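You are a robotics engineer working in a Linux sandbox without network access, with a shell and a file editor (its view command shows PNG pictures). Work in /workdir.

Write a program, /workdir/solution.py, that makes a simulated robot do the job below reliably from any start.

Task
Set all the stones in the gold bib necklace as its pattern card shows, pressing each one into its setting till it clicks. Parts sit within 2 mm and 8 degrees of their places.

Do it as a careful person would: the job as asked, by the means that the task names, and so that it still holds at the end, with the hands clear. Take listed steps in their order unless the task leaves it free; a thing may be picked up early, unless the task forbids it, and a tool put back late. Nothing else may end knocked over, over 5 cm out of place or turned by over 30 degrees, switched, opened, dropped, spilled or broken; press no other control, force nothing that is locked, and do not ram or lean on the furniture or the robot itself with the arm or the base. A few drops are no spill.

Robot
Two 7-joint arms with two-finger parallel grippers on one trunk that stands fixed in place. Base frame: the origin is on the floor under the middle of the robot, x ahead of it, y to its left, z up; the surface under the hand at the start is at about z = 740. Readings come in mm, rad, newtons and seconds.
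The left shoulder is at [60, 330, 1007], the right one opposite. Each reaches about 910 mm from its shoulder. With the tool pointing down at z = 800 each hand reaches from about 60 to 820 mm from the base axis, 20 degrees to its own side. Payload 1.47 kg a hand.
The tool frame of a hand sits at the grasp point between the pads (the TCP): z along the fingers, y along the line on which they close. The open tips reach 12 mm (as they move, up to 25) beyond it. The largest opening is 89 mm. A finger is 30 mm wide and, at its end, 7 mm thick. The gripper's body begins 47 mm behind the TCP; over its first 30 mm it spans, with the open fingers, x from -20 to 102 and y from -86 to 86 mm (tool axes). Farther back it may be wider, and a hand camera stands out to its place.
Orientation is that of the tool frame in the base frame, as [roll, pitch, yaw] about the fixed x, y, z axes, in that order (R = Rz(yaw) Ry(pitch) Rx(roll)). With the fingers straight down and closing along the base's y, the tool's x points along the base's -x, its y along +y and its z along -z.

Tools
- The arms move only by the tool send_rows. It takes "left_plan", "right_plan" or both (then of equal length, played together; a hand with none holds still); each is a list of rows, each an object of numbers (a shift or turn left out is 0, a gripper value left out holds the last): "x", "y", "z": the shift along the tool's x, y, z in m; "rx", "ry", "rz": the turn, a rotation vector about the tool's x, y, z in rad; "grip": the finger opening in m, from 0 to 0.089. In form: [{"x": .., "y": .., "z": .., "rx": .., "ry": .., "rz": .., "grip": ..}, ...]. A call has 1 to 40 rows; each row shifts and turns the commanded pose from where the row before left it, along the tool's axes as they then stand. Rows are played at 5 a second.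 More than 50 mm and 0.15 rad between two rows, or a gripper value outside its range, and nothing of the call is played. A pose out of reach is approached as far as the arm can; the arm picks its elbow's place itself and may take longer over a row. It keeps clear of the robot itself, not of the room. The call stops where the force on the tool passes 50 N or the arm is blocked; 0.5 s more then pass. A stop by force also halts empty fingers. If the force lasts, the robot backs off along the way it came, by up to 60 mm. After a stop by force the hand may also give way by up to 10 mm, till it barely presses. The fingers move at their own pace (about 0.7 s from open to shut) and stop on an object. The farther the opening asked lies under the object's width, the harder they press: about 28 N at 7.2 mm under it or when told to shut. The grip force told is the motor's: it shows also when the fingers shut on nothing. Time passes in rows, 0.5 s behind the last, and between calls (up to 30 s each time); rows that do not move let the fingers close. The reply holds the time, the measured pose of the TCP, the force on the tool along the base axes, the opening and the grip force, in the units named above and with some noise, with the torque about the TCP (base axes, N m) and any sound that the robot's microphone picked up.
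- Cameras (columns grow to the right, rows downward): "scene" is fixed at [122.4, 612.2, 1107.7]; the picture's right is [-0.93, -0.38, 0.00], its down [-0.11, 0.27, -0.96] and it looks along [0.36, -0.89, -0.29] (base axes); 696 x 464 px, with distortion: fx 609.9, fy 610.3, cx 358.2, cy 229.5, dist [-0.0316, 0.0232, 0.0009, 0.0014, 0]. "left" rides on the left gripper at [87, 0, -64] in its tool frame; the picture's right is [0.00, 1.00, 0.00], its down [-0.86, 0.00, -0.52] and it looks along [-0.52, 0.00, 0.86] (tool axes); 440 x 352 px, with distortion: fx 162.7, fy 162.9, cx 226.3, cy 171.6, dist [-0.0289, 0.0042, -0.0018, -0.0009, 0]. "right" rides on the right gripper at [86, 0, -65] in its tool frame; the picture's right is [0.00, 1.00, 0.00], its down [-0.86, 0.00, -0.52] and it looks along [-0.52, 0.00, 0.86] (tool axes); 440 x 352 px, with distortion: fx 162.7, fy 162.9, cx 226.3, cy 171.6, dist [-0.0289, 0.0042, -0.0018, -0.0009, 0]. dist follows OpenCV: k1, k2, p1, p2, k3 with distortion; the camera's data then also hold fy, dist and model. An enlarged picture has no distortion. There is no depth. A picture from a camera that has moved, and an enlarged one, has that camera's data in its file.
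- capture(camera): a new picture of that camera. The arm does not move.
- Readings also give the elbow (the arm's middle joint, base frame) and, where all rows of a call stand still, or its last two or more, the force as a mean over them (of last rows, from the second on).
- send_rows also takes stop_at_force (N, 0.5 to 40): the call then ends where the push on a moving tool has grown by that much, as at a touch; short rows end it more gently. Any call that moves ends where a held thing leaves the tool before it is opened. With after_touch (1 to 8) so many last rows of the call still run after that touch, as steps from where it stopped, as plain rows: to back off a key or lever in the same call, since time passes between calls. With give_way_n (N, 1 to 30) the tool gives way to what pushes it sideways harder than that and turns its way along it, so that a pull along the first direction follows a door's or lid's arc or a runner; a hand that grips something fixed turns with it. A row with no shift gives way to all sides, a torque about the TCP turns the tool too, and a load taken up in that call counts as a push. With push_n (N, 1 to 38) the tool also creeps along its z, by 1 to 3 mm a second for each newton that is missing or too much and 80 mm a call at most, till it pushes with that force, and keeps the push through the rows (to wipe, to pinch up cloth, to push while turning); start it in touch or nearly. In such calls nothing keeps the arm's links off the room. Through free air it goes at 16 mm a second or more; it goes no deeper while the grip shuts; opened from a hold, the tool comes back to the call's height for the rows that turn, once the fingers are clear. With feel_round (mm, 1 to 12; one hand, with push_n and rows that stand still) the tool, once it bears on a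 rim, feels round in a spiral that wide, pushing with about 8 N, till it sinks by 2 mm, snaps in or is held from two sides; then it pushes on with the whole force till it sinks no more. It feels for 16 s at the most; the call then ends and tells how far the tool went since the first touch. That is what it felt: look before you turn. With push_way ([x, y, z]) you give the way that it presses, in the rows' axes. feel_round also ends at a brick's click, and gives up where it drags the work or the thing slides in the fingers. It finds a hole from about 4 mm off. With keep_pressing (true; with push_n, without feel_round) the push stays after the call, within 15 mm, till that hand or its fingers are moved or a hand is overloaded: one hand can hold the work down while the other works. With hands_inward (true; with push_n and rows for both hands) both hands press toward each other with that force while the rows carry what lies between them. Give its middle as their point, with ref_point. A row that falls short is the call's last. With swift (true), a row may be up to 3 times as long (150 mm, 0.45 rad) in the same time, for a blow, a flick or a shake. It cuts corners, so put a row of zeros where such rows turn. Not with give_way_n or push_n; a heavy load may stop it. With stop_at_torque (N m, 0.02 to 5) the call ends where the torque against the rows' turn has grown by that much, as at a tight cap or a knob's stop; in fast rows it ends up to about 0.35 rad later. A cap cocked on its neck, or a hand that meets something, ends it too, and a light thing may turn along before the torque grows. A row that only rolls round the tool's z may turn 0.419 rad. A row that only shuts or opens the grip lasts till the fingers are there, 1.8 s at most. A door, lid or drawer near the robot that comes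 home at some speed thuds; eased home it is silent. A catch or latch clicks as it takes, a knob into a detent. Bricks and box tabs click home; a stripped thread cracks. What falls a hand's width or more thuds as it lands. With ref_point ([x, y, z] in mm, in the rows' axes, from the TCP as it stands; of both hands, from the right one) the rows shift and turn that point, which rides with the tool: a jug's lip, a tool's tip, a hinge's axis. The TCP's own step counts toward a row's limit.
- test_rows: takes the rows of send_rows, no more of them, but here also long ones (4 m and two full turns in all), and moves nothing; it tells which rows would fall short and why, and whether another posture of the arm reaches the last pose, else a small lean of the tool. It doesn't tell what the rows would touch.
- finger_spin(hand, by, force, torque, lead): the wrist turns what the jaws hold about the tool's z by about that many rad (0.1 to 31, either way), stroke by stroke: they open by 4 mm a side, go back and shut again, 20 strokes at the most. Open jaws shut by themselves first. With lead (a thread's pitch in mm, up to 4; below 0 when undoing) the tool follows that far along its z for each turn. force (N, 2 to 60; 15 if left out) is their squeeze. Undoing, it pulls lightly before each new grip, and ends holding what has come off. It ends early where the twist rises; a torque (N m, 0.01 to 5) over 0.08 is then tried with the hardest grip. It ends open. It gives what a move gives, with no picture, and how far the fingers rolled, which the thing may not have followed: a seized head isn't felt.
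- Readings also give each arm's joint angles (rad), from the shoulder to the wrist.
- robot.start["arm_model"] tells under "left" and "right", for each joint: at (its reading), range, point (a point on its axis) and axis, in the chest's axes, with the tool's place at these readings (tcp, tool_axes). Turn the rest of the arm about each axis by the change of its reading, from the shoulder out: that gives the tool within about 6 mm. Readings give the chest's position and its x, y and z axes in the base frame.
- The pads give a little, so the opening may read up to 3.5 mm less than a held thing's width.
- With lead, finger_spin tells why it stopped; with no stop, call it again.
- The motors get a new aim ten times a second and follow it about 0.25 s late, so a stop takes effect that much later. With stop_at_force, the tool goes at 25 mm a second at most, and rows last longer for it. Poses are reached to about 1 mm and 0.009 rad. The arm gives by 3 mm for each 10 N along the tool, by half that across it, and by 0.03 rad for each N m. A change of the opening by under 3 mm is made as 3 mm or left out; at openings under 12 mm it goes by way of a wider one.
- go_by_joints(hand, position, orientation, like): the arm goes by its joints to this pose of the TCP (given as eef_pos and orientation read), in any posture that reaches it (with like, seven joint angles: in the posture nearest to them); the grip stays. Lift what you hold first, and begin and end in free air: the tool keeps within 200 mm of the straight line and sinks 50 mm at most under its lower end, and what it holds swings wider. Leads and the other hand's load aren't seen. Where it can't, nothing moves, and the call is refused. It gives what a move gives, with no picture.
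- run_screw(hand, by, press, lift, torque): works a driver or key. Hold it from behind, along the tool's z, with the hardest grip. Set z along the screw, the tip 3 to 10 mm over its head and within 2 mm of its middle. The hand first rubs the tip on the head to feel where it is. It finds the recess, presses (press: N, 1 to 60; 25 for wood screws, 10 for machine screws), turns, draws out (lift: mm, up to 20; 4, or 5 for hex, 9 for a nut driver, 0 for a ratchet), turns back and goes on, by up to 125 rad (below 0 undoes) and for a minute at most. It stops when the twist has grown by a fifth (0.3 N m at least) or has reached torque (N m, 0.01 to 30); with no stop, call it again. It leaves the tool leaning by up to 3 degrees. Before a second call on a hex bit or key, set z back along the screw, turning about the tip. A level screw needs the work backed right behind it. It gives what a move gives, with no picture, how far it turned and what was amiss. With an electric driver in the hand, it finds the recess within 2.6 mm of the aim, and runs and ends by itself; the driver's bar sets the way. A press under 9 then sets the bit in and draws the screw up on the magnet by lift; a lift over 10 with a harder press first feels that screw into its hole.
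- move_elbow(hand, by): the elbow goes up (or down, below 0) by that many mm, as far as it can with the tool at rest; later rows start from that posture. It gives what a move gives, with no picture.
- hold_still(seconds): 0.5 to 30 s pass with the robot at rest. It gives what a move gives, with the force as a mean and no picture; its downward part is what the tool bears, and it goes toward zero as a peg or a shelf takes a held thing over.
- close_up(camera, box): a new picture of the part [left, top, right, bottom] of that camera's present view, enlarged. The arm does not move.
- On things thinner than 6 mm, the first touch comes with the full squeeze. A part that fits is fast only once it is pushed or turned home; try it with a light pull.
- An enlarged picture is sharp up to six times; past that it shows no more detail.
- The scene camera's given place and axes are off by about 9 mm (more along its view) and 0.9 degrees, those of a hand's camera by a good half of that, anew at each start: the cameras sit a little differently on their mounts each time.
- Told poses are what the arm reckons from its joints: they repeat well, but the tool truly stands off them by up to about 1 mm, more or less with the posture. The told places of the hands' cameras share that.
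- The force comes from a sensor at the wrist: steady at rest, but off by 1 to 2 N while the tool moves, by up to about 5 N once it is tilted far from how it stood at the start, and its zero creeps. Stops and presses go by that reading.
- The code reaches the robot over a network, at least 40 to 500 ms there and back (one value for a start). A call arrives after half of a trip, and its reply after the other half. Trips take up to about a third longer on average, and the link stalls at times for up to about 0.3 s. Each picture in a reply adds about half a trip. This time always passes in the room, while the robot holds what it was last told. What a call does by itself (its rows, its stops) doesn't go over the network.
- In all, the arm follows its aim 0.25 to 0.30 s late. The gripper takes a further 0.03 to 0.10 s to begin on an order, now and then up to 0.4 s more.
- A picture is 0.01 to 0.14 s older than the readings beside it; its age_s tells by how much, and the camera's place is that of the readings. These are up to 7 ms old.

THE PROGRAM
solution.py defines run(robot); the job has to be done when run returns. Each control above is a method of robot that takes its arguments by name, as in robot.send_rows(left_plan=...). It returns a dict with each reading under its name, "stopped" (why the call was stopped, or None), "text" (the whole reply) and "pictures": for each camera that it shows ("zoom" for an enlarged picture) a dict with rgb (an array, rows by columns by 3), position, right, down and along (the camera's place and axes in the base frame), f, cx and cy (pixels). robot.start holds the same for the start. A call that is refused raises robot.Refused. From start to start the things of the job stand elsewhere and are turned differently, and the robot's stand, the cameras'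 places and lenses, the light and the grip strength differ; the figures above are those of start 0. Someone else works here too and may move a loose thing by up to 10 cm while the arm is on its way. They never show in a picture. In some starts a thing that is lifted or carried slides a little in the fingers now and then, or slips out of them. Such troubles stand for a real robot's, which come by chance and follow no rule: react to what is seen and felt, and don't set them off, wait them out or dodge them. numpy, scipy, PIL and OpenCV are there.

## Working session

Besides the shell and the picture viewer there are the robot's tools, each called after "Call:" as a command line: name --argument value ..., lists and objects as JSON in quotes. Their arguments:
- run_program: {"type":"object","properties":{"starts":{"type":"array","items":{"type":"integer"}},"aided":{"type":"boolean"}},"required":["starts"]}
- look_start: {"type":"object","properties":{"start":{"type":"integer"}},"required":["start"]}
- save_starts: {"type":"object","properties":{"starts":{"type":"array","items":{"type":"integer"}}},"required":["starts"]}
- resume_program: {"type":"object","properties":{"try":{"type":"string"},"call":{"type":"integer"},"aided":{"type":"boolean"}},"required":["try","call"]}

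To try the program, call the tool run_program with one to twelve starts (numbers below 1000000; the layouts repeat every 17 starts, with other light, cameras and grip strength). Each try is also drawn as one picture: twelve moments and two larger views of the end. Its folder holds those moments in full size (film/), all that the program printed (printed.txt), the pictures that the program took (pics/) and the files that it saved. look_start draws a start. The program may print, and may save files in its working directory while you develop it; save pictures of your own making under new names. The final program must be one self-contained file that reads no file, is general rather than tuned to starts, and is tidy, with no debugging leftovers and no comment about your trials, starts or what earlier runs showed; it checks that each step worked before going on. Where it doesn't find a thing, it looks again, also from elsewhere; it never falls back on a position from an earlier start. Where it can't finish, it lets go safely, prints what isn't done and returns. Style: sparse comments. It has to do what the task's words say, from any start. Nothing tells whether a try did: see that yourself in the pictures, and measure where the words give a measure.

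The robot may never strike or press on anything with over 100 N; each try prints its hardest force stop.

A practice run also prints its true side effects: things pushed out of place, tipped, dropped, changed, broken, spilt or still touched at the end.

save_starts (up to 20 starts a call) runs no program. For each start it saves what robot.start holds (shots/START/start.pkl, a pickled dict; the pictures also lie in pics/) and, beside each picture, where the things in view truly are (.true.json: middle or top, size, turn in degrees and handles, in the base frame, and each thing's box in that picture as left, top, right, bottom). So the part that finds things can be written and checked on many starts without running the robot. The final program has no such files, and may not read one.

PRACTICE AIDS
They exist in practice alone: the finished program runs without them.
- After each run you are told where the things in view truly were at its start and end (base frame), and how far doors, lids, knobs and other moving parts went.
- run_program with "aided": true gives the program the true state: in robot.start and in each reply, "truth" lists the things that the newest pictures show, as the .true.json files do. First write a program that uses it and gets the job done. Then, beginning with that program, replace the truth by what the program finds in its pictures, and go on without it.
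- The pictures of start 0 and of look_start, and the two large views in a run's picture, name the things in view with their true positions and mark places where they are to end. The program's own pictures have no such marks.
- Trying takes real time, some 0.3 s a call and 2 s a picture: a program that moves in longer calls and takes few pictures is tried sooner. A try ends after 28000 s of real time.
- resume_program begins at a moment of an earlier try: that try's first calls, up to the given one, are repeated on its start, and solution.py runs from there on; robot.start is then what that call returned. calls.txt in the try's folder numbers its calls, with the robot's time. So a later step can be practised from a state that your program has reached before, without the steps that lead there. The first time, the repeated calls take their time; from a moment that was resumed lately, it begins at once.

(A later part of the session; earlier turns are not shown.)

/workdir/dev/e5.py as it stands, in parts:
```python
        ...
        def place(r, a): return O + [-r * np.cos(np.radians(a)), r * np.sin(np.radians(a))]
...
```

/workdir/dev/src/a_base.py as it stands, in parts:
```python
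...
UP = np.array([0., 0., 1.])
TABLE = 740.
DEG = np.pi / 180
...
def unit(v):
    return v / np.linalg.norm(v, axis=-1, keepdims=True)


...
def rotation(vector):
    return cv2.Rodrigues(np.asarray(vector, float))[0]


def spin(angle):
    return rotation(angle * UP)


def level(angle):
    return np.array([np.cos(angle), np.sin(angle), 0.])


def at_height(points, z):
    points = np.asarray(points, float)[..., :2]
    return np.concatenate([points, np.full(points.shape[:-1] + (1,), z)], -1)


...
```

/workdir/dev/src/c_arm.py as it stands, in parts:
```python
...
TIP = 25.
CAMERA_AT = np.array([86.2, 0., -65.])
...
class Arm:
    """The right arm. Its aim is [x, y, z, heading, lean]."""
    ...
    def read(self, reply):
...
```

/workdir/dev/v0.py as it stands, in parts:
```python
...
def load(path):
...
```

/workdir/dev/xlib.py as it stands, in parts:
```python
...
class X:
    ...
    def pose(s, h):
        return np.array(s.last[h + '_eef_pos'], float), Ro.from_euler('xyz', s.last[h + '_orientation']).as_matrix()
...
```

View /workdir/runs/009_start61/film.png

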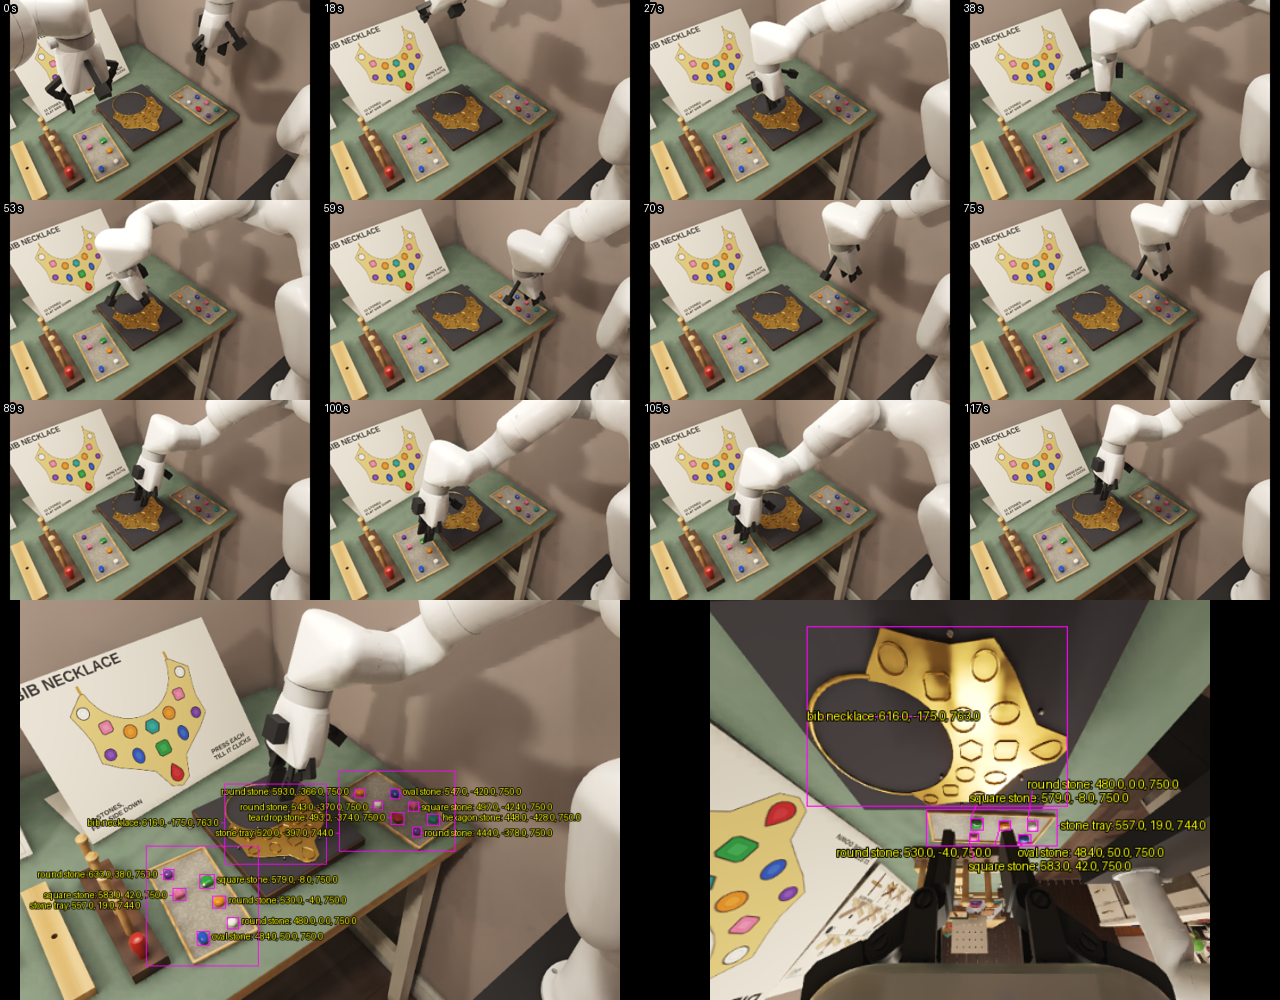

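```bash
cd /workdir; cat > dev/k1.py <<'E'
import pickle,sys,glob,numpy as np,cv2
from scipy.spatial.transform import Rotation as Ro
np.set_printoptions(suppress=True,precision=3,linewidth=170)
rot=lambda v:cv2.Rodrigues(np.asarray(v,float))[0]
class K:
    def __init__(s,S):
        m=S['arm_model']['right']; s.at=np.array(m['at']); s.P=np.array(m['point'])+S['chest position']; s.A=np.array(m['axis']); s.A/=np.linalg.norm(s.A,axis=1)[:,None]
        s.p=np.array(m['tcp'])+S['chest position']; s.R=Ro.from_matrix(np.array(m['tool_axes']).T).as_matrix()
    def fk(s,q):
        R=np.eye(3); t=np.zeros(3); P=[];A=[]
        for p,a,d in zip(s.P,s.A,q-s.at):
            P.append(R@p+t); A.append(R@a); r=rot(a*d); t=t+R@(p-r@p); R=R@r
        P=np.array(P);A=np.array(A); p=R@s.p+t
        return p,R@s.R,np.vstack([np.cross(A,p-P).T,A.T]),P
    def ik(s,q,p,R,W=np.ones(7),n=3):
        for i in range(n):
            p0,R0,J,_=s.fk(q); e=np.r_[p-p0,Ro.from_matrix(R@R0.T).as_rotvec()]
            q=q+W*(np.linalg.pinv(J*W)@e)
        return q
for f in sys.argv[1:]:
    L=pickle.load(open(f,'rb')); k=K(L[0][2]); last=L[0][2]
    for n,kw,o in L[1:26]:
        if 'right_plan' in kw and not o['stopped']:
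            q0=q=np.array(last['right_joint angles']); p,R,_,_=k.fk(q)
            for r in kw['right_plan']:
                p=p+R@[r[a]*1000 for a in 'xyz']; R=R@rot([r[a] for a in ('rx','ry','rz')]); q=k.ik(q,p,R)
            qo=np.array(o['right_joint angles']); P=k.fk(qo)
            print(qo-q0,'miss',qo-q,P[3][3].round(),o['right_elbow'],(P[0]-o['right_eef_pos']).round(1))
        if 'right_eef_pos' in o: last=o
E
python3 dev/k1.py runs/009_start61/log.pkl runs/009_start80/log.pkl; grep -o "blocked[^;]*;" runs/009_start61/printed.txt | sort | uniq -c
```

```text
[ 0.256 -0.075  0.103 -0.082  0.075  0.108 -0.119] miss [ 0.017  0.015 -0.01  -0.006 -0.014  0.     0.012] [  26. -237. 1288.] [26.1, -237.0, 1288.1] [0.3 0.3 0.5]
[ 0.466  0.138 -0.368  0.021 -0.189 -0.056 -2.504] miss [ 0.011 -0.005 -0.009  0.011 -0.003 -0.008  0.004] [  33. -292. 1301.] [33.1, -291.9, 1301.1] [-0.1 -0.1 -0.2]
[ 0.098 -0.461 -0.03   0.439  0.145 -0.516 -0.061] miss [-0.011 -0.004  0.005 -0.005  0.011  0.007 -0.009] [ -94. -269. 1254.] [-93.8, -269.1, 1254.9] [ 0.3 -0.4  0.6]
[-0.241  0.409  0.243 -0.207 -0.201 -0.225  0.157] miss [ 0.013  0.009 -0.011 -0.003 -0.014  0.004  0.012] [  23. -271. 1297.] [23.0, -270.8, 1295.9] [-0.   0.2 -0.3]
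[-0.18   0.448  0.172 -0.489 -0.698 -0.009  0.405] miss [ 0.052 -0.017 -0.063  0.01   0.022 -0.018 -0.01 ] [ 138. -334. 1294.] [138.1, -333.9, 1294.0] [ 0.3 -0.7 -0.1]
[ 0.042  0.199  0.089 -0.192  0.323  0.803 -0.206] miss [-0.018  0.003  0.021  0.002 -0.006  0.003 -0.002] [ 182. -358. 1277.] [183.0, -358.2, 1277.0] [-0.1 -0.3  0.1]
[-0.069 -0.033  0.013  0.349 -0.009 -0.314  0.038] miss [-0.002  0.012  0.008 -0.006 -0.012  0.007  0.011] [ 173. -360. 1281.] [173.2, -360.4, 1281.1] [-0.3  0.5 -0.2]
[ 0.497  0.224 -0.452 -0.188 -0.063 -0.088  1.634] miss [ 0.021 -0.006 -0.023 -0.003  0.012  0.    -0.007] [ 243. -330. 1242.] [243.0, -329.9, 1242.0] [-0.   0.4  0.3]
[-0.043  0.26   0.284 -0.143 -0.037 -0.192 -0.22 ] miss [ 0.008  0.008 -0.006  0.    -0.005  0.001  0.007] [  24. -184. 1264.] [23.9, -183.9, 1264.2] [-0.4  0.1  0.2]
[ 0.536  0.288 -0.354  0.026 -0.318 -0.126 -2.396] miss [ 0.     0.002  0.002  0.001 -0.007 -0.003  0.004] [  30. -276. 1298.] [30.0, -276.0, 1298.0] [-0.1 -0.  -0. ]
[ 0.158 -0.478 -0.084  0.442  0.213 -0.504 -0.107] miss [-0.003 -0.007  0.003  0.004  0.008 -0.002 -0.006] [ -99. -244. 1244.] [-98.0, -244.0, 1244.1] [-0.1 -0.3 -0.3]
[-0.487  0.619  0.478 -0.361 -0.452 -0.257  0.313] miss [ 0.038  0.024 -0.034 -0.007 -0.043  0.01   0.033] [  76. -279. 1300.] [76.0, -278.9, 1299.9] [-0.3 -0.7 -0.3]
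[ 0.248  0.561 -0.104 -0.576 -0.839  0.156  0.432] miss [ 0.056 -0.04  -0.087  0.005  0.074 -0.034 -0.037] [ 200. -367. 1267.] [201.0, -367.1, 1267.1] [-0.4  0.4 -0.2]
[ 0.095  0.183  0.057 -0.213  0.38   0.773 -0.221] miss [-0.004 -0.005 -0.001  0.01   0.004 -0.011 -0.004] [ 242. -371. 1239.] [241.9, -371.0, 1239.1] [-0.1  0.6  0.3]
[ 0.384  0.159 -0.427 -0.013  0.036 -0.267  1.576] miss [ 0.017 -0.006 -0.022 -0.001  0.016 -0.001 -0.012] [ 276. -326. 1211.] [277.0, -326.1, 1210.9] [-0.9  0.2 -0.1]
      6 blocked (forearm on something outside);
      1 blocked;
```

```bash
cd /workdir; cat > dev/src/b_model.py <<'E'

# ---------------------------------------------------------------- the parts
# The bib's frame: origin in the middle of the neck opening, x away from the pendant, z on the plate.

STONE_HEIGHT = 12.
CROWN = ((0., 1.), (7.2, 1.), (10.2, 0.8), (STONE_HEIGHT, 0.52))
PLATE = 3.0
RIM = 3.4
RESTING = 1.8
SEATED = 0.5


def mirrored(half):
    half = np.array(half, float)
    return np.vstack([half, half[half[:, 1] > 0][::-1] * [1, -1]])


def ellipse(a, b, corners=16, phase=0.):
    angles = phase + np.arange(corners) * 2 * np.pi / corners
    return np.c_[a * np.cos(angles), b * np.sin(angles)]


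def square(half, flat=0.69):
    return half * mirrored([(1, flat), (flat, 1), (-flat, 1), (-1, flat)])


class Cut:
    """A stone's shape: its outline, how often it repeats in a turn, and the lines the jaws can hold it on."""

    def __init__(self, name, outline, repeats, holds):
        self.name, self.outline, self.period = name, outline, 2 * np.pi / repeats
        self.holds = np.array(holds) * DEG
        rings = np.array([at_height(outline * scale, z) for z, scale in CROWN])
        self.corners = rings.reshape(-1, 3)
        ahead = np.roll(rings, -1, 1)
        facets = unit(np.cross(ahead[:-1] - rings[:-1], rings[1:] - rings[:-1]))
        lid = np.tile(UP, (1, len(outline), 1))
        faces = np.concatenate([-lid, facets, lid])
        edges = [np.stack([rings, ahead, faces[:-1], faces[1:]], 2),
                 np.stack([rings[:-1], rings[1:], facets, np.roll(facets, 1, 1)], 2)]
        edges = np.concatenate(edges).reshape(-1, 4, 3)
        lengths = np.linalg.norm(edges[:, 1] - edges[:, 0], axis=1)
        counts = np.maximum(1, (lengths / 0.9).astype(int))
        shares = np.concatenate([(np.arange(n) + 1) / (n + 1) for n in counts])
        edges = edges.repeat(counts, 0)
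        self.points = edges[:, 0] + shares[:, None] * (edges[:, 1] - edges[:, 0])
        self.tangents = unit(edges[:, 1] - edges[:, 0])
        self.faces = edges[:, 2:]

    def width(self, angle):
        return np.ptp(self.outline @ level(angle)[:2])


ANY_WAY = np.arange(8) * 22.5
SMALL_ROUND = Cut('small round', ellipse(8, 8), 16, ANY_WAY)
BIG_ROUND = Cut('big round', ellipse(9.5, 9.5), 16, ANY_WAY)
OVAL = Cut('oval', ellipse(11, 8), 2, (90, 0))
HEXAGON = Cut('hexagon', ellipse(11, 11, 6, np.pi / 6), 6, (0, 60, 120))
SMALL_SQUARE = Cut('small square', square(8), 4, (0, 90, 45, 135))
BIG_SQUARE = Cut('big square', square(10), 4, (0, 90, 45, 135))
TEARDROP = Cut('teardrop', mirrored([(14, 0), (9, 4.3), (2.4, 8.1), (-3.4, 10.1), (-7.1, 9.6), (-10.7, 7.5),
                                     (-13.2, 4.1), (-14, 0)]), 1, (90, 0))

# Cut, distance from the neck's middle and bearing. Those that the jaws can hold in fewest ways come first.
LAYOUT = ((HEXAGON, 82, 0), (BIG_SQUARE, 116, 0), (OVAL, 116, 19), (OVAL, 116, -19), (TEARDROP, 155, 0),
          (SMALL_SQUARE, 82, 46), (SMALL_SQUARE, 82, -46), (BIG_ROUND, 82, 23), (BIG_ROUND, 82, -23),
          (SMALL_ROUND, 116, 38), (SMALL_ROUND, 116, -38), (SMALL_ROUND, 82, 69), (SMALL_ROUND, 82, -69))
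BIB_EDGE = mirrored([(-9.24, 71.17), (-26.91, 92.67), (-48.41, 86.97), (-68.00, 83.41), (-96.37, 86.52),
                     (-112.98, 67.53), (-125.45, 47.39), (-139.03, 26.67), (-170.09, 14.46), (-176.57, 0)])
NECK_EDGE = np.array([63.75 * level(a * DEG)[:2] - [0.65, 0] for a in range(260, 99, -5)])
BIB_OUTLINE = np.vstack([BIB_EDGE, NECK_EDGE])
BIB_MIDDLE = np.array([-85., 0., 0.])


@dataclass
class Pose:
    pos: np.ndarray
    rot: np.ndarray

    def __call__(self, points):
        return np.asarray(points) @ self.rot.T + self.pos

    def __matmul__(self, other):
        return Pose(self(other.pos), self.rot @ other.rot)

    def inverse(self):
        return Pose(-self.pos @ self.rot, self.rot.T)

    @property
    def yaw(self):
        return np.arctan2(self.rot[1, 0], self.rot[0, 0])

    @property
    def tilt(self):
        return np.arccos(np.clip(self.rot[2, 2], -1, 1))


def standing(x, y, z, yaw):
    return Pose(np.array([x, y, z], float), spin(yaw))

E
cat > dev/src/d_view.py <<'E'

# ---------------------------------------------------------------- the hand camera

class View:
    """A picture with its camera. `mount` is the camera's shift and turn against its told place."""

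    def __init__(self, picture, told, mount):
        self.rgb, self.told = picture.get('rgb'), told
        self.focus = np.array([picture['f'], picture.get('fy', picture['f'])])
        self.centre = np.array([picture['cx'], picture['cy']])
        self.dist = picture.get('dist')
        self.remount(mount)

    def remount(self, mount):
        self.pose = self.told @ Pose(mount[:3], rotation(mount[3:]))

    def project(self, points):
        seen = (points - self.pose.pos) @ self.pose.rot
        flat = seen[..., :2] / np.maximum(seen[..., 2:], 1.)
        if self.dist is not None:
            k1, k2, p1, p2, _ = self.dist
            x, y = flat[..., 0], flat[..., 1]
            r = np.minimum(x * x + y * y, 9.)
            gain = 1 + r * (k1 + r * k2)
            flat = np.stack([x * gain + 2 * p1 * x * y + p2 * (r + 2 * x * x),
                             y * gain + 2 * p2 * x * y + p1 * (r + 2 * y * y)], -1)
        return self.centre + self.focus * flat

    def ground(self, pixels, z):
        """Where the rays of an enlarged picture meet the height z."""
        rays = at_height((pixels - self.centre) / self.focus, 1.) @ self.pose.rot.T
        return self.pose.pos + rays * (z - self.pose.pos[2]) / np.minimum(rays[..., 2:], -1e-3)

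    def shows(self, pixels):
        return ((pixels > 2) & (pixels < np.array(self.rgb.shape[1::-1]) - 3)).all(-1)

    def mask(self, *bodies):
        """The pixels that these convex bodies cover."""
        mask = np.zeros(self.rgb.shape[:2], np.uint8)
        for corners in bodies:
            pixels = np.clip(self.project(corners), -9999, 9999).round().astype(np.int32)
            cv2.fillConvexPoly(mask, cv2.convexHull(pixels), 1)
        return mask


def sample(image, pixels):
    """Bilinear values at a line or grid of pixels."""
    grid = np.atleast_2d(pixels).astype(np.float32).reshape(len(pixels), -1, 2)
    values = cv2.remap(image, grid, None, cv2.INTER_LINEAR)
    return values.reshape(pixels.shape[:-1] + image.shape[2:])


def box(x, y, z):
    return np.array([(a, b, c) for a in x for b in y for c in z], float)


def told_pose(picture):
    axes = np.array([picture['right'], picture['down'], picture['along']], float).T
    return Pose(np.array(picture['position'], float), Rotation.from_matrix(axes).as_matrix())


class Eye:
    def __init__(self, robot, arm):
        self.robot, self.arm = robot, arm
        self.lens = robot.start['pictures']['right']
        self.on_tool = Pose(CAMERA_AT, arm.rot.T @ told_pose(self.lens).rot)
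        self.mount = np.zeros(6)
        self.offsets = []

    def look(self, points=None):
        """A picture, enlarged to frame the points if there are any."""
        tool = Pose(self.arm.pos, self.arm.rot)
        if points is None:
            picture = self.robot.capture(camera='right')['pictures']['right']
        else:
            pixels = View(self.lens, tool @ self.on_tool, self.mount).project(points)
            size = np.array(self.lens['rgb'].shape[1::-1])
            low, high = np.clip([pixels.min(0), pixels.max(0)], 0, size)
            half = size / 2 * np.clip(((high - low) / size).max(), 0.17, 0.9)
            middle = np.clip((low + high) / 2, half, size - half)
            frame = np.r_[middle - half, middle + half].round().astype(int).tolist()
            picture = self.robot.close_up(camera='right', box=frame)['pictures']['zoom']
        told = told_pose(picture)
        tool.rot = told.rot @ self.on_tool.rot.T
        self.offsets.append(told.pos - tool(CAMERA_AT))
        told.pos -= np.median(self.offsets, 0)
        view = View(picture, told, self.mount)
        view.tool = tool
        view.free = 1 - view.mask(*(tool(part) for part in finger_shapes(self.arm.width)))
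        return view


def finger_shapes(opening):
    """Bodies that hold the fingers and their links, in the tool's frame, with a little to spare."""
    inner, shapes = opening / 2 - 1, []
    for side in (1, -1):
        shapes.append(box((-16, 16), side * np.array([inner, inner + 9]), (-25, TIP + 1)))
        shapes.append(box((-16, 16), side * np.array([inner, inner + 17]), (-25, 13)))
        shapes.append(np.vstack([box((-18, 18), side * np.array([inner, inner + 26]), [-12]),
                                 box((-20, 20), side * np.array([0, 60 + opening / 3]), [-45])]))
    return shapes

E
cat > dev/src/e_bib.py <<'E'

# ---------------------------------------------------------------- finding the bib

def edge_samples(corners, keep_off):
    points, normals = [], []
    for a, b in zip(corners[:-1], corners[1:]):
        way = unit(b - a)
        steps = np.arange(keep_off, np.linalg.norm(b - a) - keep_off, 1.)
        points.append(a + steps[:, None] * way)
        normals.append(np.tile([way[1], -way[0]], (len(steps), 1)))
    return at_height(np.vstack(points), 0.), at_height(np.vstack(normals), 0.)


EDGE_POINTS, EDGE_NORMALS = (np.vstack(part) for part in zip(edge_samples(BIB_EDGE[1:-1], 2.),
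                                                             edge_samples(NECK_EDGE[1:-1], 0.3)))


def spot_bib(view, z=TABLE + 22, cell=3.):
    """Matches the bright bib on its dark board anywhere in a picture. Gives the match and the pose."""
    corner = view.pose.pos[:2] - 150 * cell
    grid = at_height(corner + cell * np.moveaxis(np.mgrid[:300, :300], 0, -1), z)
    pixels = view.project(grid)
    plan = np.sqrt(sample(view.rgb, pixels)[..., 0].astype(np.float32))
    plan[sample(view.free, pixels) == 0] = plan.mean()
    plan += np.indices(plan.shape).sum(0) % 2 * 0.5
    best = (-1., None)
    for yaw in np.arange(0, 360, 4) * DEG:
        outline = (at_height(BIB_OUTLINE, 0.) - BIB_MIDDLE) @ spin(yaw).T / cell + 45
        shape = np.zeros((91, 91), np.uint8)
        cv2.fillPoly(shape, [(16 * outline[:, 1::-1]).round().astype(np.int32)], 1, shift=4)
        near = cv2.dilate(shape, cv2.getStructuringElement(cv2.MORPH_ELLIPSE, (13, 13)))
        match = cv2.matchTemplate(plan, shape.astype(np.float32), cv2.TM_CCOEFF_NORMED, mask=near.astype(np.float32))
        row, column = np.unravel_index(match.argmax(), match.shape)
        if match.max() > best[0]:
            best = (match.max(), Pose(grid[row + 45, column + 45] - spin(yaw) @ BIB_MIDDLE, spin(yaw)))
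    return best


def find_bib_edge(view, bib, reach):
    """Pixels of the bib's edge where it faces away from the camera, with the index of their model points."""
    points, normals = bib(EDGE_POINTS), EDGE_NORMALS @ bib.rot.T
    pixels = view.project(points)
    along = unit(view.project(points + np.cross(UP, normals)) - pixels)
    outward = view.project(points + normals) - pixels
    outward -= along * (outward * along).sum(1, keepdims=True)
    limit = np.clip(reach * np.linalg.norm(outward, axis=1), 2., 25.)
    steps = np.arange(-29, 29.1, 0.25)
    lines = pixels[:, None] + steps[:, None] * unit(outward)[:, None]
    red = sample(cv2.GaussianBlur(view.rgb[..., 0].astype(np.float32), (0, 0), 0.5), lines)
    inside, outside = red[:, :-24], red[:, 24:]
    drop = (red[:, 8:-16] - red[:, 16:-8]) / (inside + outside + 40)
    drop[np.abs(steps[12:-12]) > limit[:, None]] = 0
    rows, peak = np.arange(len(points)), drop.argmax(1)
    inside, outside = inside[rows, peak], outside[rows, peak]
    window = red[rows[:, None], peak[:, None] + np.arange(25)]
    share = np.clip((window - outside[:, None]) / np.maximum(inside - outside, 1)[:, None], 0, 1)
    found = pixels + (steps[peak] + 0.25 * (share.sum(1) - 0.5))[:, None] * unit(outward)
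    good = (((points - view.pose.pos) * normals).sum(1) > 0) & (inside > 1.35 * outside + 12)
    good &= view.shows(lines[rows, peak]) & view.shows(lines[rows, peak + 24])
    good &= sample(cv2.erode(view.free, np.ones((7, 7), np.uint8)), found) > 0
    return rows[good], found[good], inside[good]

E
cat > dev/off.py <<'E'
"""Offline helpers: load the sources and logged pictures."""
import sys,glob,pickle,numpy as np,cv2,time
np.set_printoptions(suppress=True,precision=3,linewidth=170)
exec(compile(''.join(open(f).read() for f in sorted(glob.glob('/workdir/dev/src/*.py'))),'/tmp/all.py','exec'))
open('/tmp/all.py','w').write(''.join(open(f).read() for f in sorted(glob.glob('/workdir/dev/src/*.py'))))
def loadlog(path):
    L=pickle.load(open(path,'rb'))
    for n,kw,o in L:
        for p in o.get('pictures',{}).values():
            if 'png' in p: p['rgb']=cv2.imdecode(p.pop('png'),1)
    return L
class Fake:
    def __init__(s,L): s.start=L[0][2]
    def capture(s,**k): return s.o
    close_up=capture
def views(path):
    L=loadlog(path); r=Fake(L); arm=Arm(r); eye=Eye(r,arm); out=[]
    for i,(n,kw,o) in enumerate(L[1:],1):
        if 'right_eef_pos' in o: arm.read(o)
        elif kw.get('camera')=='right':
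            r.o=o; v=eye.look(arm.pos[None] if 'box' in kw else None); v.tag=n.split(':')[1]; v.zoom='box' in kw; v.truth=o.get('truth'); v.call=i; v.width=arm.width; out.append(v)
    return eye,out
def save(name,ims,cols=4,scale=1):
    h=max(i.shape[0] for i in ims); w=max(i.shape[1] for i in ims)
    M=np.zeros((h*((len(ims)+cols-1)//cols),w*cols,3),np.uint8)
    for k,i in enumerate(ims):
        if i.ndim==2: i=np.dstack([i]*3)
        M[k//cols*h:k//cols*h+i.shape[0],k%cols*w:k%cols*w+i.shape[1]]=i
    if scale!=1: M=cv2.resize(M,None,fx=scale,fy=scale,interpolation=cv2.INTER_AREA)
    cv2.imwrite(name,M[...,::-1])
def dots(im,px,c=(0,255,0),r=0):
    for p in px: cv2.circle(im,tuple((p*16).round().astype(int).clip(-99999,99999).tolist()),r*16,c,-1,shift=4)
    return im
EXP=sorted(glob.glob('/workdir/runs/00[89]_*/log.pkl'))
E
cat > dev/t1.py <<'E'
exec(open('dev/off.py').read())
ims=[]
for f in EXP:
    eye,V=views(f); t=time.time(); m,b=spot_bib(V[0]); B=[x for x in V[0].truth if 'bib' in x['name']][0]['centre']
    print(f[14:26],round(m,2),b.pos-B,b.yaw,time.time()-t,np.std(eye.offsets,0),np.median(eye.offsets,0))
    im=V[0].rgb.copy(); im[V[0].free==0]=im[V[0].free==0]//2+[60,0,0]; ims.append(dots(im,V[0].project(b(EDGE_POINTS))))
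for f in EXP:
    eye,V=views(f); ims.append([v for v in V if v.tag=='card'][-1].rgb)
for f in EXP:
    eye,V=views(f); v=[v for v in V if v.tag=='survey'][-1]; im=v.rgb.copy(); im[v.free==0]=im[v.free==0]//2+[60,0,0]; ims.append(im)
save('/tmp/m.png',ims,5,.85)
E
python3 dev/t1.py
```

```text
008_start15/ 0.59 [52.959 -3.815 -1.   ] 0.0 1.1668109893798828 [0.233 0.192 0.198] [ 0.891 -0.518 -0.232]
009_start33/ 0.88 [45.805 -2.589 -1.   ] 0.0 1.2426412105560303 [0.592 0.646 0.232] [ 0.77   0.043 -1.571]
009_start40/ 0.92 [56.749 -2.93  -1.   ] 0.0 1.099607229232788 [0.217 0.199 0.175] [-0.517  0.755 -0.477]
009_start61/ 0.92 [46.62  -9.834 -1.   ] 0.0 1.106414794921875 [0.166 0.219 0.159] [-0.556  0.785 -0.337]
009_start80/ 0.93 [62.126  2.343 -1.   ] 0.0 0.9620828628540039 [0.251 0.265 0.234] [-0.514  0.225 -0.345]
```

View /tmp/m.png

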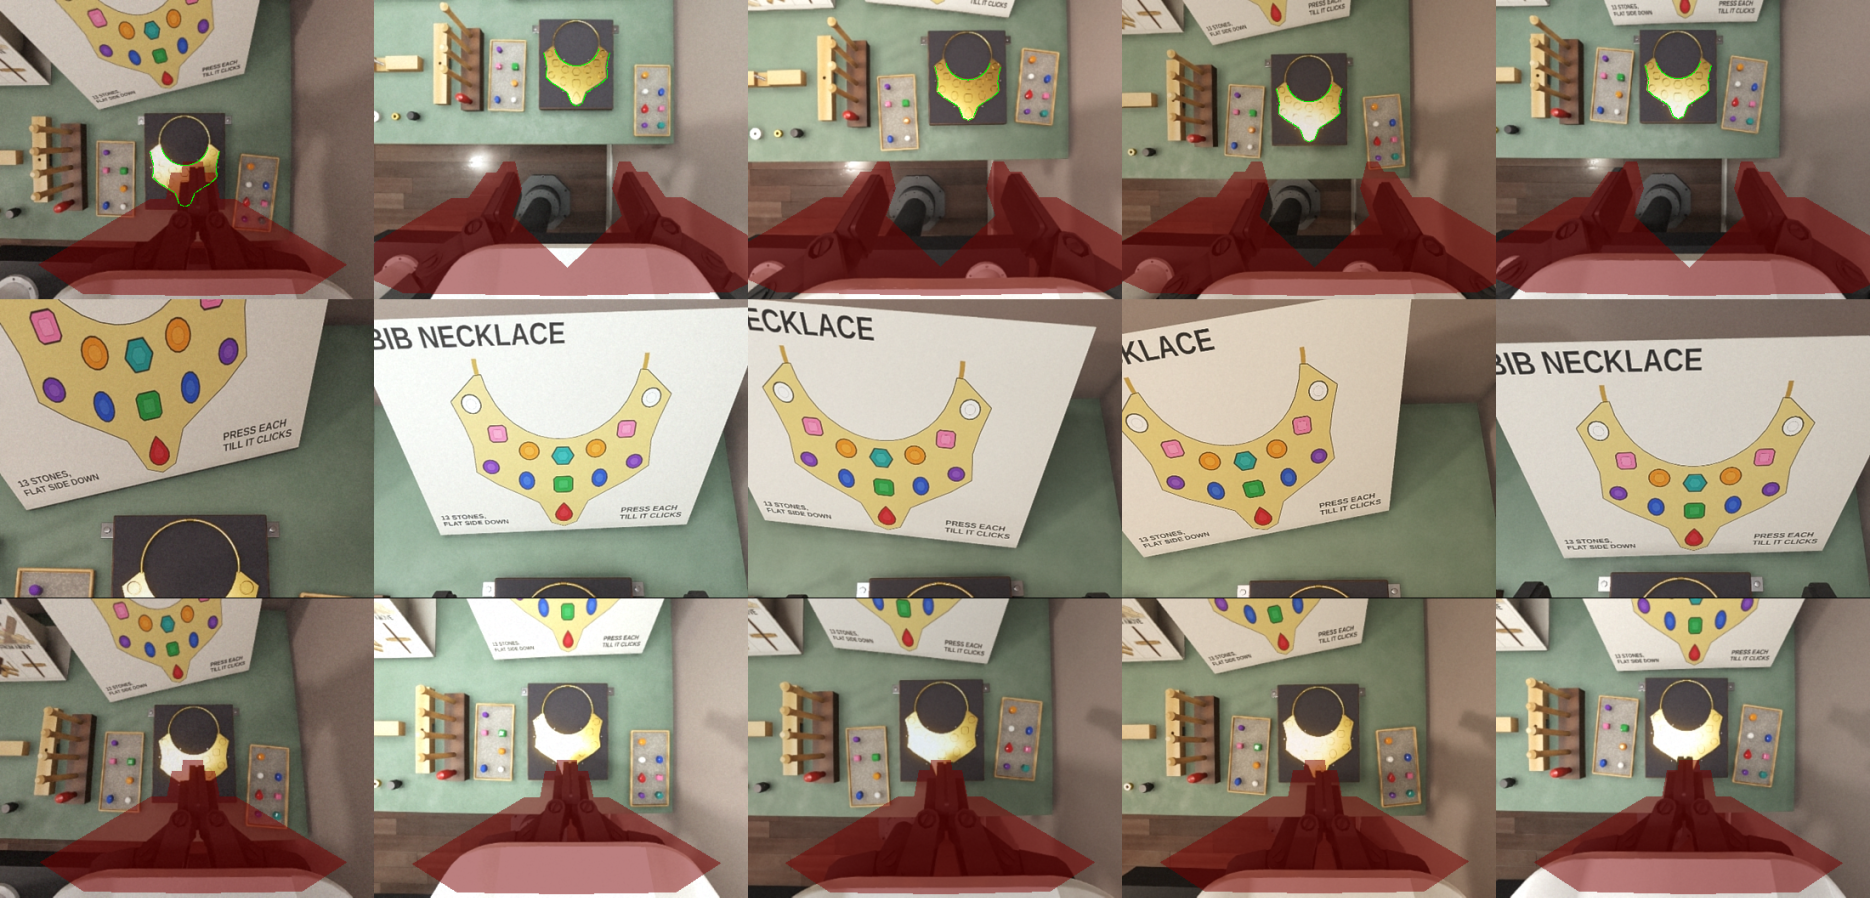

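```bash
cd /workdir; cat > dev/t2.py <<'E'
exec(open('dev/off.py').read())
for f in EXP:
    eye,V=views(f); O=np.array(eye.offsets)
    A=np.concatenate([np.c_[v.tool.rot,np.eye(3)] for v in V]); x=np.linalg.lstsq(A,O.ravel(),rcond=None)[0]
    print(f[14:26],x,(O-(A@x).reshape(-1,3)).std(0))
    if '33' in f:
        for v,o in zip(V,O): print(v.tag,v.tool.pos,round(v.tool.yaw,2),o)
E
python3 dev/t2.py
```

```text
008_start15/ [ 0.183  0.026  0.486  0.85  -0.497  0.25 ] [0.153 0.199 0.163]
009_start33/ [-0.738  0.029  1.72   0.725  0.676  0.005] [0.14  0.137 0.199]
first [ 439.5 -200.4 1050.4] -0.0 [ 0.795  0.889 -1.726]
bibzoom [ 439.5 -200.4 1050.4] -0.0 [ 0.895  0.987 -1.726]
survey [ 639.9 -225.1 1019.8] -0.0 [ 0.97   0.784 -1.582]
tile [ 639.9 -225.1 1019.8] -0.0 [ 0.875  0.784 -1.584]
tile [ 639.9 -225.1 1019.8] -0.0 [ 0.87   0.78  -1.582]
tile [ 639.9 -225.1 1019.8] -0.0 [ 0.77   0.87  -1.582]
tile [ 639.9 -225.1 1019.8] -0.0 [ 0.77   0.86  -1.582]
card [ 785.  -224.5 1120.3] 0.0 [ 1.412  0.62  -1.772]
card [ 785.  -224.5 1120.3] 0.0 [ 1.325  0.522 -1.774]
cal [ 634.2 -225.3  917.3] 0.0 [-0.129  0.634 -1.461]
cal [ 634.2 -225.3  917.3] 0.0 [-0.129  0.634 -1.461]
cal [ 684.4 -184.5  846.8] -1.57 [ 0.913  1.319 -1.571]
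cal [ 684.4 -184.5  846.8] -1.57 [ 0.907  1.324 -1.563]
cal [ 635.  -224.4  846.8] 0.0 [-0.039  0.502 -1.681]
cal [ 635.  -224.4  846.8] 0.0 [ 0.061  0.508 -1.681]
cal [ 684.8 -265.1  847.5] 1.57 [ 0.916 -0.034 -2.051]
cal [ 684.8 -265.1  847.5] 1.57 [ 0.907 -0.034 -2.051]
cal [ 684.8 -264.6  917.5] 1.57 [ 0.719  0.066 -2.051]
cal [ 684.8 -264.6  917.5] 1.57 [ 0.805  0.069 -2.056]
cal [ 685.1 -184.8  917.3] -1.57 [ 0.745  1.298 -1.636]
cal [ 685.1 -184.8  917.3] -1.57 [ 0.741  1.296 -1.639]
hi [ 589.1 -385.6  848. ] 1.58 [ 0.768 -0.564 -1.514]
lo [ 588.4 -385.2  802.7] 1.58 [ 0.823 -0.533 -1.515]
hi [ 536.9 -430.7  844.7] 1.58 [ 0.981 -0.737 -1.403]
lo [ 539.2 -430.5  817.3] 1.58 [ 0.822 -0.688 -1.455]
hi [ 576.5 -469.6  854.3] 1.58 [ 1.117 -0.523 -1.494]
lo [ 578.4 -467.1  815.8] 1.58 [ 0.689 -0.456 -1.318]
hi [ 587.1 -431.3  845.2] 1.57 [ 0.639 -0.405 -1.488]
lo [ 586.7 -430.7  800.2] 1.58 [ 0.78  -0.609 -1.573]
hi [ 635.6 -481.4  845.4] 1.57 [ 0.84  -0.612 -1.665]
lo [ 636.5 -478.9  800.8] 1.57 [ 0.911 -0.703 -1.594]
hi [ 636.7 -430.4  845.7] 1.57 [ 0.693 -0.903 -1.495]
lo [ 636.7 -430.8  800.5] 1.57 [ 0.787 -0.491 -1.231]
hi [ 686.7 -430.7  845.4] 1.57 [ 0.924 -0.793 -1.324]
lo [ 686.6 -431.   800.5] 1.57 [ 0.647 -0.608 -1.577]
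hi [ 553.3 -375.8  845.5] 0.47 [-0.309  0.192 -1.449]
lo [ 553.2 -375.3  800.7] 0.48 [-0.291  0.072 -1.37 ]
hi [ 507.7 -396.3  844.7] 0.48 [-0.278  0.043 -1.065]
lo [ 508.  -396.2  799.9] 0.48 [-0.394 -0.037 -1.249]
hi [ 531.8 -329.6  845.1] 0.48 [-0.505 -0.12  -1.14 ]
lo [ 532.3 -330.4  800.3] 0.47 [-0.606  0.087 -1.749]
hi [ 511.  -285.   845.1] 0.47 [-0.394 -0.016 -1.179]
lo [ 511.8 -284.5  800.4] 0.48 [-0.786 -0.123 -1.194]
hi [ 465.6 -305.4  844.8] 0.47 [-0.495  0.003 -1.306]
lo [ 465.3 -305.2  799.9] 0.48 [-0.595 -0.145 -1.435]
009_start40/ [ 0.201  0.034  0.382 -0.573  0.814 -0.081] [0.141 0.152 0.185]
009_start61/ [ 0.163 -0.071  0.279 -0.614  0.784 -0.029] [0.127 0.184 0.153]
009_start80/ [ 0.191  0.153  0.382 -0.605  0.262  0.047] [0.183 0.217 0.232]
```

```bash
cd /workdir; grep -v '^\.\.\.' runs/009_start33/printed.txt | cut -c1-330 | tail -16; python3 - <<'E'
exec(open('dev/off.py').read())
for f in EXP:
    L=pickle.load(open(f,'rb')); p=L[0][2]['pictures']['right']; print({k:v for k,v in p.items() if k in('f','fy','cx','cy','dist')},L[0][2]['chest position'],L[0][2]['arm_model']['right']['point'][0])
L=pickle.load(open(EXP[1],'rb'))
for n,kw,o in L[40:70]:
    t=[l for l in o['text'].split('\n') if not l.startswith(('left', 'right', 'chest', 'clock'))]
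    if 'send' in n and t: print(t)
E
```

```text
cal [635.0, -225.0, 847.0, 0.0, 0.0] [ 0.   0.6 -0.2] [-0.408, 0.634, 0.723, 1.691, -0.485, 1.0, 0.485] [262.2, -380.0, 1220.0] None 32.4
cal [685.0, -265.0, 847.0, 1.57, 0.0] [-0.2 -0.1  0.5] [-0.531, 0.89, 0.935, 1.431, -0.737, 1.189, -1.072] [294.8, -419.0, 1166.9] None 37.0
cal [685.0, -265.0, 917.0, 1.57, 0.0] [-0.2  0.4  0.5] [-0.522, 0.81, 0.97, 1.342, -0.66, 1.323, -1.115] [282.9, -408.0, 1188.1] None 38.8
cal [685.0, -185.0, 917.0, -1.57, 0.0] [0.1 0.2 0.3] [-0.065, 0.686, 0.44, 1.274, -0.286, 1.244, 1.95] [282.9, -322.0, 1203.8] None 46.8
hexagon stone [589.1, -385.6, 848.0, 1.58, -0.35] [0. 0. 0.] [-0.698, 0.496, 0.812, 1.923, -0.833, 1.058, -1.025] [216.0, -411.0, 1247.0] stopped in row 8 (right hand): the arm was blocked; the commanded pose is now the measured one 58.4
round stone [537.0, -430.97, 845.23, 1.57, -0.35] [-0.1  0.3 -0.5] [-0.859, 0.318, 0.812, 2.147, -0.764, 0.901, -1.124] [171.0, -399.9, 1274.0] None 62.6
square stone [576.5, -469.6, 854.3, 1.58, -0.35] [0. 0. 0.] [-0.681, 0.386, 0.581, 1.976, -0.724, 0.923, -1.241] [195.1, -402.0, 1262.2] stopped in row 4 (right hand): the arm was blocked; the commanded pose is now the measured one 68.0
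teardrop stone [587.0, -430.97, 845.23, 1.57, -0.35] [ 0.1 -0.3 -0. ] [-0.501, 0.403, 0.471, 1.95, -0.681, 0.925, -1.194] [210.1, -384.9, 1257.9] None 72.6
oval stone [636.0, -480.97, 845.23, 1.57, -0.35] [-0.4 -0.4  0.2] [-0.492, 0.56, 0.412, 1.709, -0.693, 0.981, -1.293] [242.9, -404.2, 1230.0] None 76.8
round stone [637.0, -430.97, 845.23, 1.57, -0.35] [-0.3  0.6  0.5] [-0.438, 0.557, 0.456, 1.721, -0.702, 1.021, -1.203] [245.9, -391.9, 1230.9] None 80.7
round stone [687.0, -430.97, 845.23, 1.57, -0.35] [-0.3  0.3  0.2] [-0.354, 0.717, 0.417, 1.452, -0.702, 1.117, -1.248] [281.8, -389.0, 1195.8] None 84.9
round stone [611.0, -41.03, 845.23, -1.57, -0.35] [-5.770e+01 -3.348e+02  3.000e-01] [-0.274, 0.478, 0.298, 1.754, -0.302, 1.264, -0.319] [237.0, -363.9, 1244.1] None 95.3
oval stone [613.0, 8.97, 845.23, -1.57, -0.35] [-105.3 -405.3   -0.5] [-0.323, 0.337, 0.281, 1.962, -0.284, 1.18, -0.363] [201.9, -362.1, 1267.0] None 99.2
round stone [661.0, -43.03, 845.23, -1.57, -0.35] [-1.292e+02 -2.866e+02 -1.000e-01] [-0.248, 0.421, 0.353, 1.848, -0.283, 1.243, -0.236] [223.9, -352.8, 1254.0] None 103.4
square stone [711.0, -45.03, 845.23, -1.57, -0.35] [-2.0e+02 -2.4e+02 -1.0e-01] [-0.19, 0.374, 0.379, 1.918, -0.248, 1.225, -0.161] [213.0, -340.2, 1262.0] None 107.4
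square stone [713.0, 4.97, 845.23, -1.57, -0.35] [-247.4 -310.4   -0.4] [-0.23, 0.223, 0.368, 2.122, -0.211, 1.152, -0.213] [174.0, -337.0, 1282.0] None 111.4
{'f': 162.7, 'cx': 226.3, 'cy': 171.6, 'fy': 162.9, 'dist': array([-0.029,  0.004, -0.002, -0.001,  0.   ])} [0.0, -0.0, 1006.9] [60.0, -330.0, 0.0]
{'f': 162.7, 'cx': 226.3, 'cy': 171.6, 'fy': 162.9, 'dist': array([-0.029,  0.004, -0.002, -0.001,  0.   ])} [0.1, 0.1, 1007.0] [60.0, -330.0, 0.0]
{'f': 162.7, 'cx': 226.3, 'cy': 171.6, 'fy': 162.9, 'dist': array([-0.029,  0.004, -0.002, -0.001,  0.   ])} [-0.1, -0.0, 1006.9] [60.0, -330.0, 0.0]
{'f': 162.7, 'cx': 226.3, 'cy': 171.6, 'fy': 162.9, 'dist': array([-0.029,  0.004, -0.002, -0.001,  0.   ])} [-0.0, 0.2, 1007.1] [60.0, -330.0, 0.0]
{'f': 162.7, 'cx': 226.3, 'cy': 171.6, 'fy': 162.9, 'dist': array([-0.029,  0.004, -0.002, -0.001,  0.   ])} [-0.2, -0.0, 1007.1] [60.0, -330.0, 0.0]
['stops so far: 1']
['stops so far: 1']
['the right forearm leant on something, up to 45 N', 'hardest press of base, trunk or arm so far: 44 N', 'stops so far: 2', 'stopped in row 3 (right hand): the arm was blocked (forearm on something outside); the commanded pose is now the measured one']
['hardest press of base, trunk or arm so far: 44 N', 'stops so far: 2']
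['the right forearm leant on something, up to 48 N', 'hardest press of base, trunk or arm so far: 48 N', 'stops so far: 3', 'stopped in row 4 (right hand): the arm was blocked; the commanded pose is now the measured one']
['the right forearm leant on something, up to 45 N', 'hardest press of base, trunk or arm so far: 48 N', 'stops so far: 4', 'stopped in row 4 (right hand): the arm was blocked; the commanded pose is now the measured one']
['hardest press of base, trunk or arm so far: 48 N', 'stops so far: 4']
['hardest press of base, trunk or arm so far: 48 N', 'stops so far: 4']
['hardest press of base, trunk or arm so far: 48 N', 'stops so far: 4']
['hardest press of base, trunk or arm so far: 48 N', 'stops so far: 4']
['hardest press of base, trunk or arm so far: 48 N', 'stops so far: 4']
['the right forearm leant on something, up to 19 N', 'hardest press of base, trunk or arm so far: 48 N', 'stops so far: 4']
['the right forearm leant on something, up to 14 N', 'hardest press of base, trunk or arm so far: 48 N', 'stops so far: 4']
['hardest press of base, trunk or arm so far: 48 N', 'stops so far: 4']
['hardest press of base, trunk or arm so far: 48 N', 'stops so far: 4']
['hardest press of base, trunk or arm so far: 48 N', 'stops so far: 4']
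['hardest press of base, trunk or arm so far: 48 N', 'stops so far: 4']
['hardest press of base, trunk or arm so far: 48 N', 'stops so far: 4']
```

```bash
cd /workdir; python3 - <<'E'
exec(open('dev/off.py').read())
L=pickle.load(open(EXP[1],'rb'))
for i,(n,kw,o) in enumerate(L[:85]):
    if i>66 and 'send' in n:
        t=[l for l in o['text'].split('\n') if not l.startswith(('left', 'right', 'chest', 'clock','hardest','stops so'))]
        print(i,len(kw['right_plan']),o['clock'],o['right_eef_pos'],o['right_orientation'],o['right_joint angles'],o['stopped'],t,[k for k in o if not k.startswith(('left', 'right', 'chest', 'clock'))][:6])
        if i in(72,73): print(kw['right_plan'][::8])
E
```

```text
67 4 84.9 [686.7, -430.7, 845.4] [3.14, 0.349, 1.566] [-0.354, 0.717, 0.417, 1.452, -0.702, 1.117, -1.248] None [] ['stopped', 'text', 'hardest press of base, trunk or arm so far', 'stops so far', 'truth', 'pictures']
69 4 86.3 [686.6, -431.0, 800.5] [3.14, 0.349, 1.566] [-0.34, 0.782, 0.387, 1.473, -0.737, 1.04, -1.204] None [] ['stopped', 'text', 'hardest press of base, trunk or arm so far', 'stops so far', 'truth', 'pictures']
71 2 87.5 [686.4, -431.6, 845.1] [3.14, 0.349, 1.566] [-0.349, 0.714, 0.408, 1.457, -0.695, 1.112, -1.251] None [] ['stopped', 'text', 'hardest press of base, trunk or arm so far', 'stops so far', 'truth', 'pictures']
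72 7 89.5 [685.4, -225.1, 852.2] [3.14, 0.349, 1.566] [-0.019, 0.812, 0.468, 1.271, -0.689, 1.321, -0.984] None [] ['stopped', 'text', 'hardest press of base, trunk or arm so far', 'stops so far', 'truth', 'pictures']
[{'x': 0.0105929, 'y': -0.0001108, 'z': -0.0042547, 'rx': 0.0, 'ry': 0.0, 'rz': 0.0}]
73 34 92.9 [682.4, -225.0, 851.8] [3.14, 0.351, 0.473] [0.161, 1.225, 0.213, 0.426, -0.281, 1.84, -0.234] None [] ['stopped', 'text', 'hardest press of base, trunk or arm so far', 'stops so far', 'truth', 'pictures']
[{'x': 0.0, 'y': 0.0, 'z': 0.0, 'rx': 0.0027338, 'ry': -0.0, 'rz': 0.007511, 'grip': 0.03}, {'x': 0.0, 'y': 0.0, 'z': 0.0, 'rx': 0.0355392, 'ry': 0.0, 'rz': 0.0976433, 'grip': 0.03}, {'x': 0.0, 'y': 0.0, 'z': 0.0, 'rx': 0.0473492, 'ry': -0.0, 'rz': 0.1300909, 'grip': 0.03}, {'x': 0.0, 'y': 0.0, 'z': 0.0, 'rx': 0.0381637, 'ry': -0.0, 'rz': 0.1048538, 'grip': 0.03}, {'x': 0.0, 'y': 0.0, 'z': 0.0, 'rx': 0.0079827, 'ry': -0.0, 'rz': 0.0219322, 'grip': 0.03}]
74 9 95.3 [553.3, -375.8, 845.5] [3.141, 0.349, 0.473] [-0.274, 0.478, 0.298, 1.754, -0.302, 1.264, -0.319] None [] ['stopped', 'text', 'hardest press of base, trunk or arm so far', 'stops so far', 'truth', 'pictures']
76 4 96.8 [553.2, -375.3, 800.7] [3.141, 0.349, 0.473] [-0.264, 0.548, 0.281, 1.785, -0.328, 1.168, -0.291] None [] ['stopped', 'text', 'hardest press of base, trunk or arm so far', 'stops so far', 'truth', 'pictures']
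78 2 97.8 [553.3, -375.3, 844.9] [3.141, 0.349, 0.473] [-0.267, 0.476, 0.29, 1.756, -0.298, 1.262, -0.321] None [] ['stopped', 'text', 'hardest press of base, trunk or arm so far', 'stops so far', 'truth', 'pictures']
79 4 99.2 [507.7, -396.3, 844.7] [3.141, 0.349, 0.473] [-0.323, 0.337, 0.281, 1.962, -0.284, 1.18, -0.363] None [] ['stopped', 'text', 'hardest press of base, trunk or arm so far', 'stops so far', 'truth', 'pictures']
81 4 100.7 [508.0, -396.2, 799.9] [-3.141, 0.351, 0.473] [-0.311, 0.419, 0.264, 1.99, -0.318, 1.079, -0.328] None [] ['stopped', 'text', 'hardest press of base, trunk or arm so far', 'stops so far', 'truth', 'pictures']
83 2 101.8 [507.6, -396.4, 845.2] [-3.142, 0.349, 0.474] [-0.316, 0.335, 0.274, 1.963, -0.281, 1.178, -0.367] None [] ['stopped', 'text', 'hardest press of base, trunk or arm so far', 'stops so far', 'truth', 'pictures']
84 5 103.4 [531.8, -329.6, 845.1] [-3.142, 0.349, 0.473] [-0.248, 0.421, 0.353, 1.848, -0.283, 1.243, -0.236] None [] ['stopped', 'text', 'hardest press of base, trunk or arm so far', 'stops so far', 'truth', 'pictures']
```

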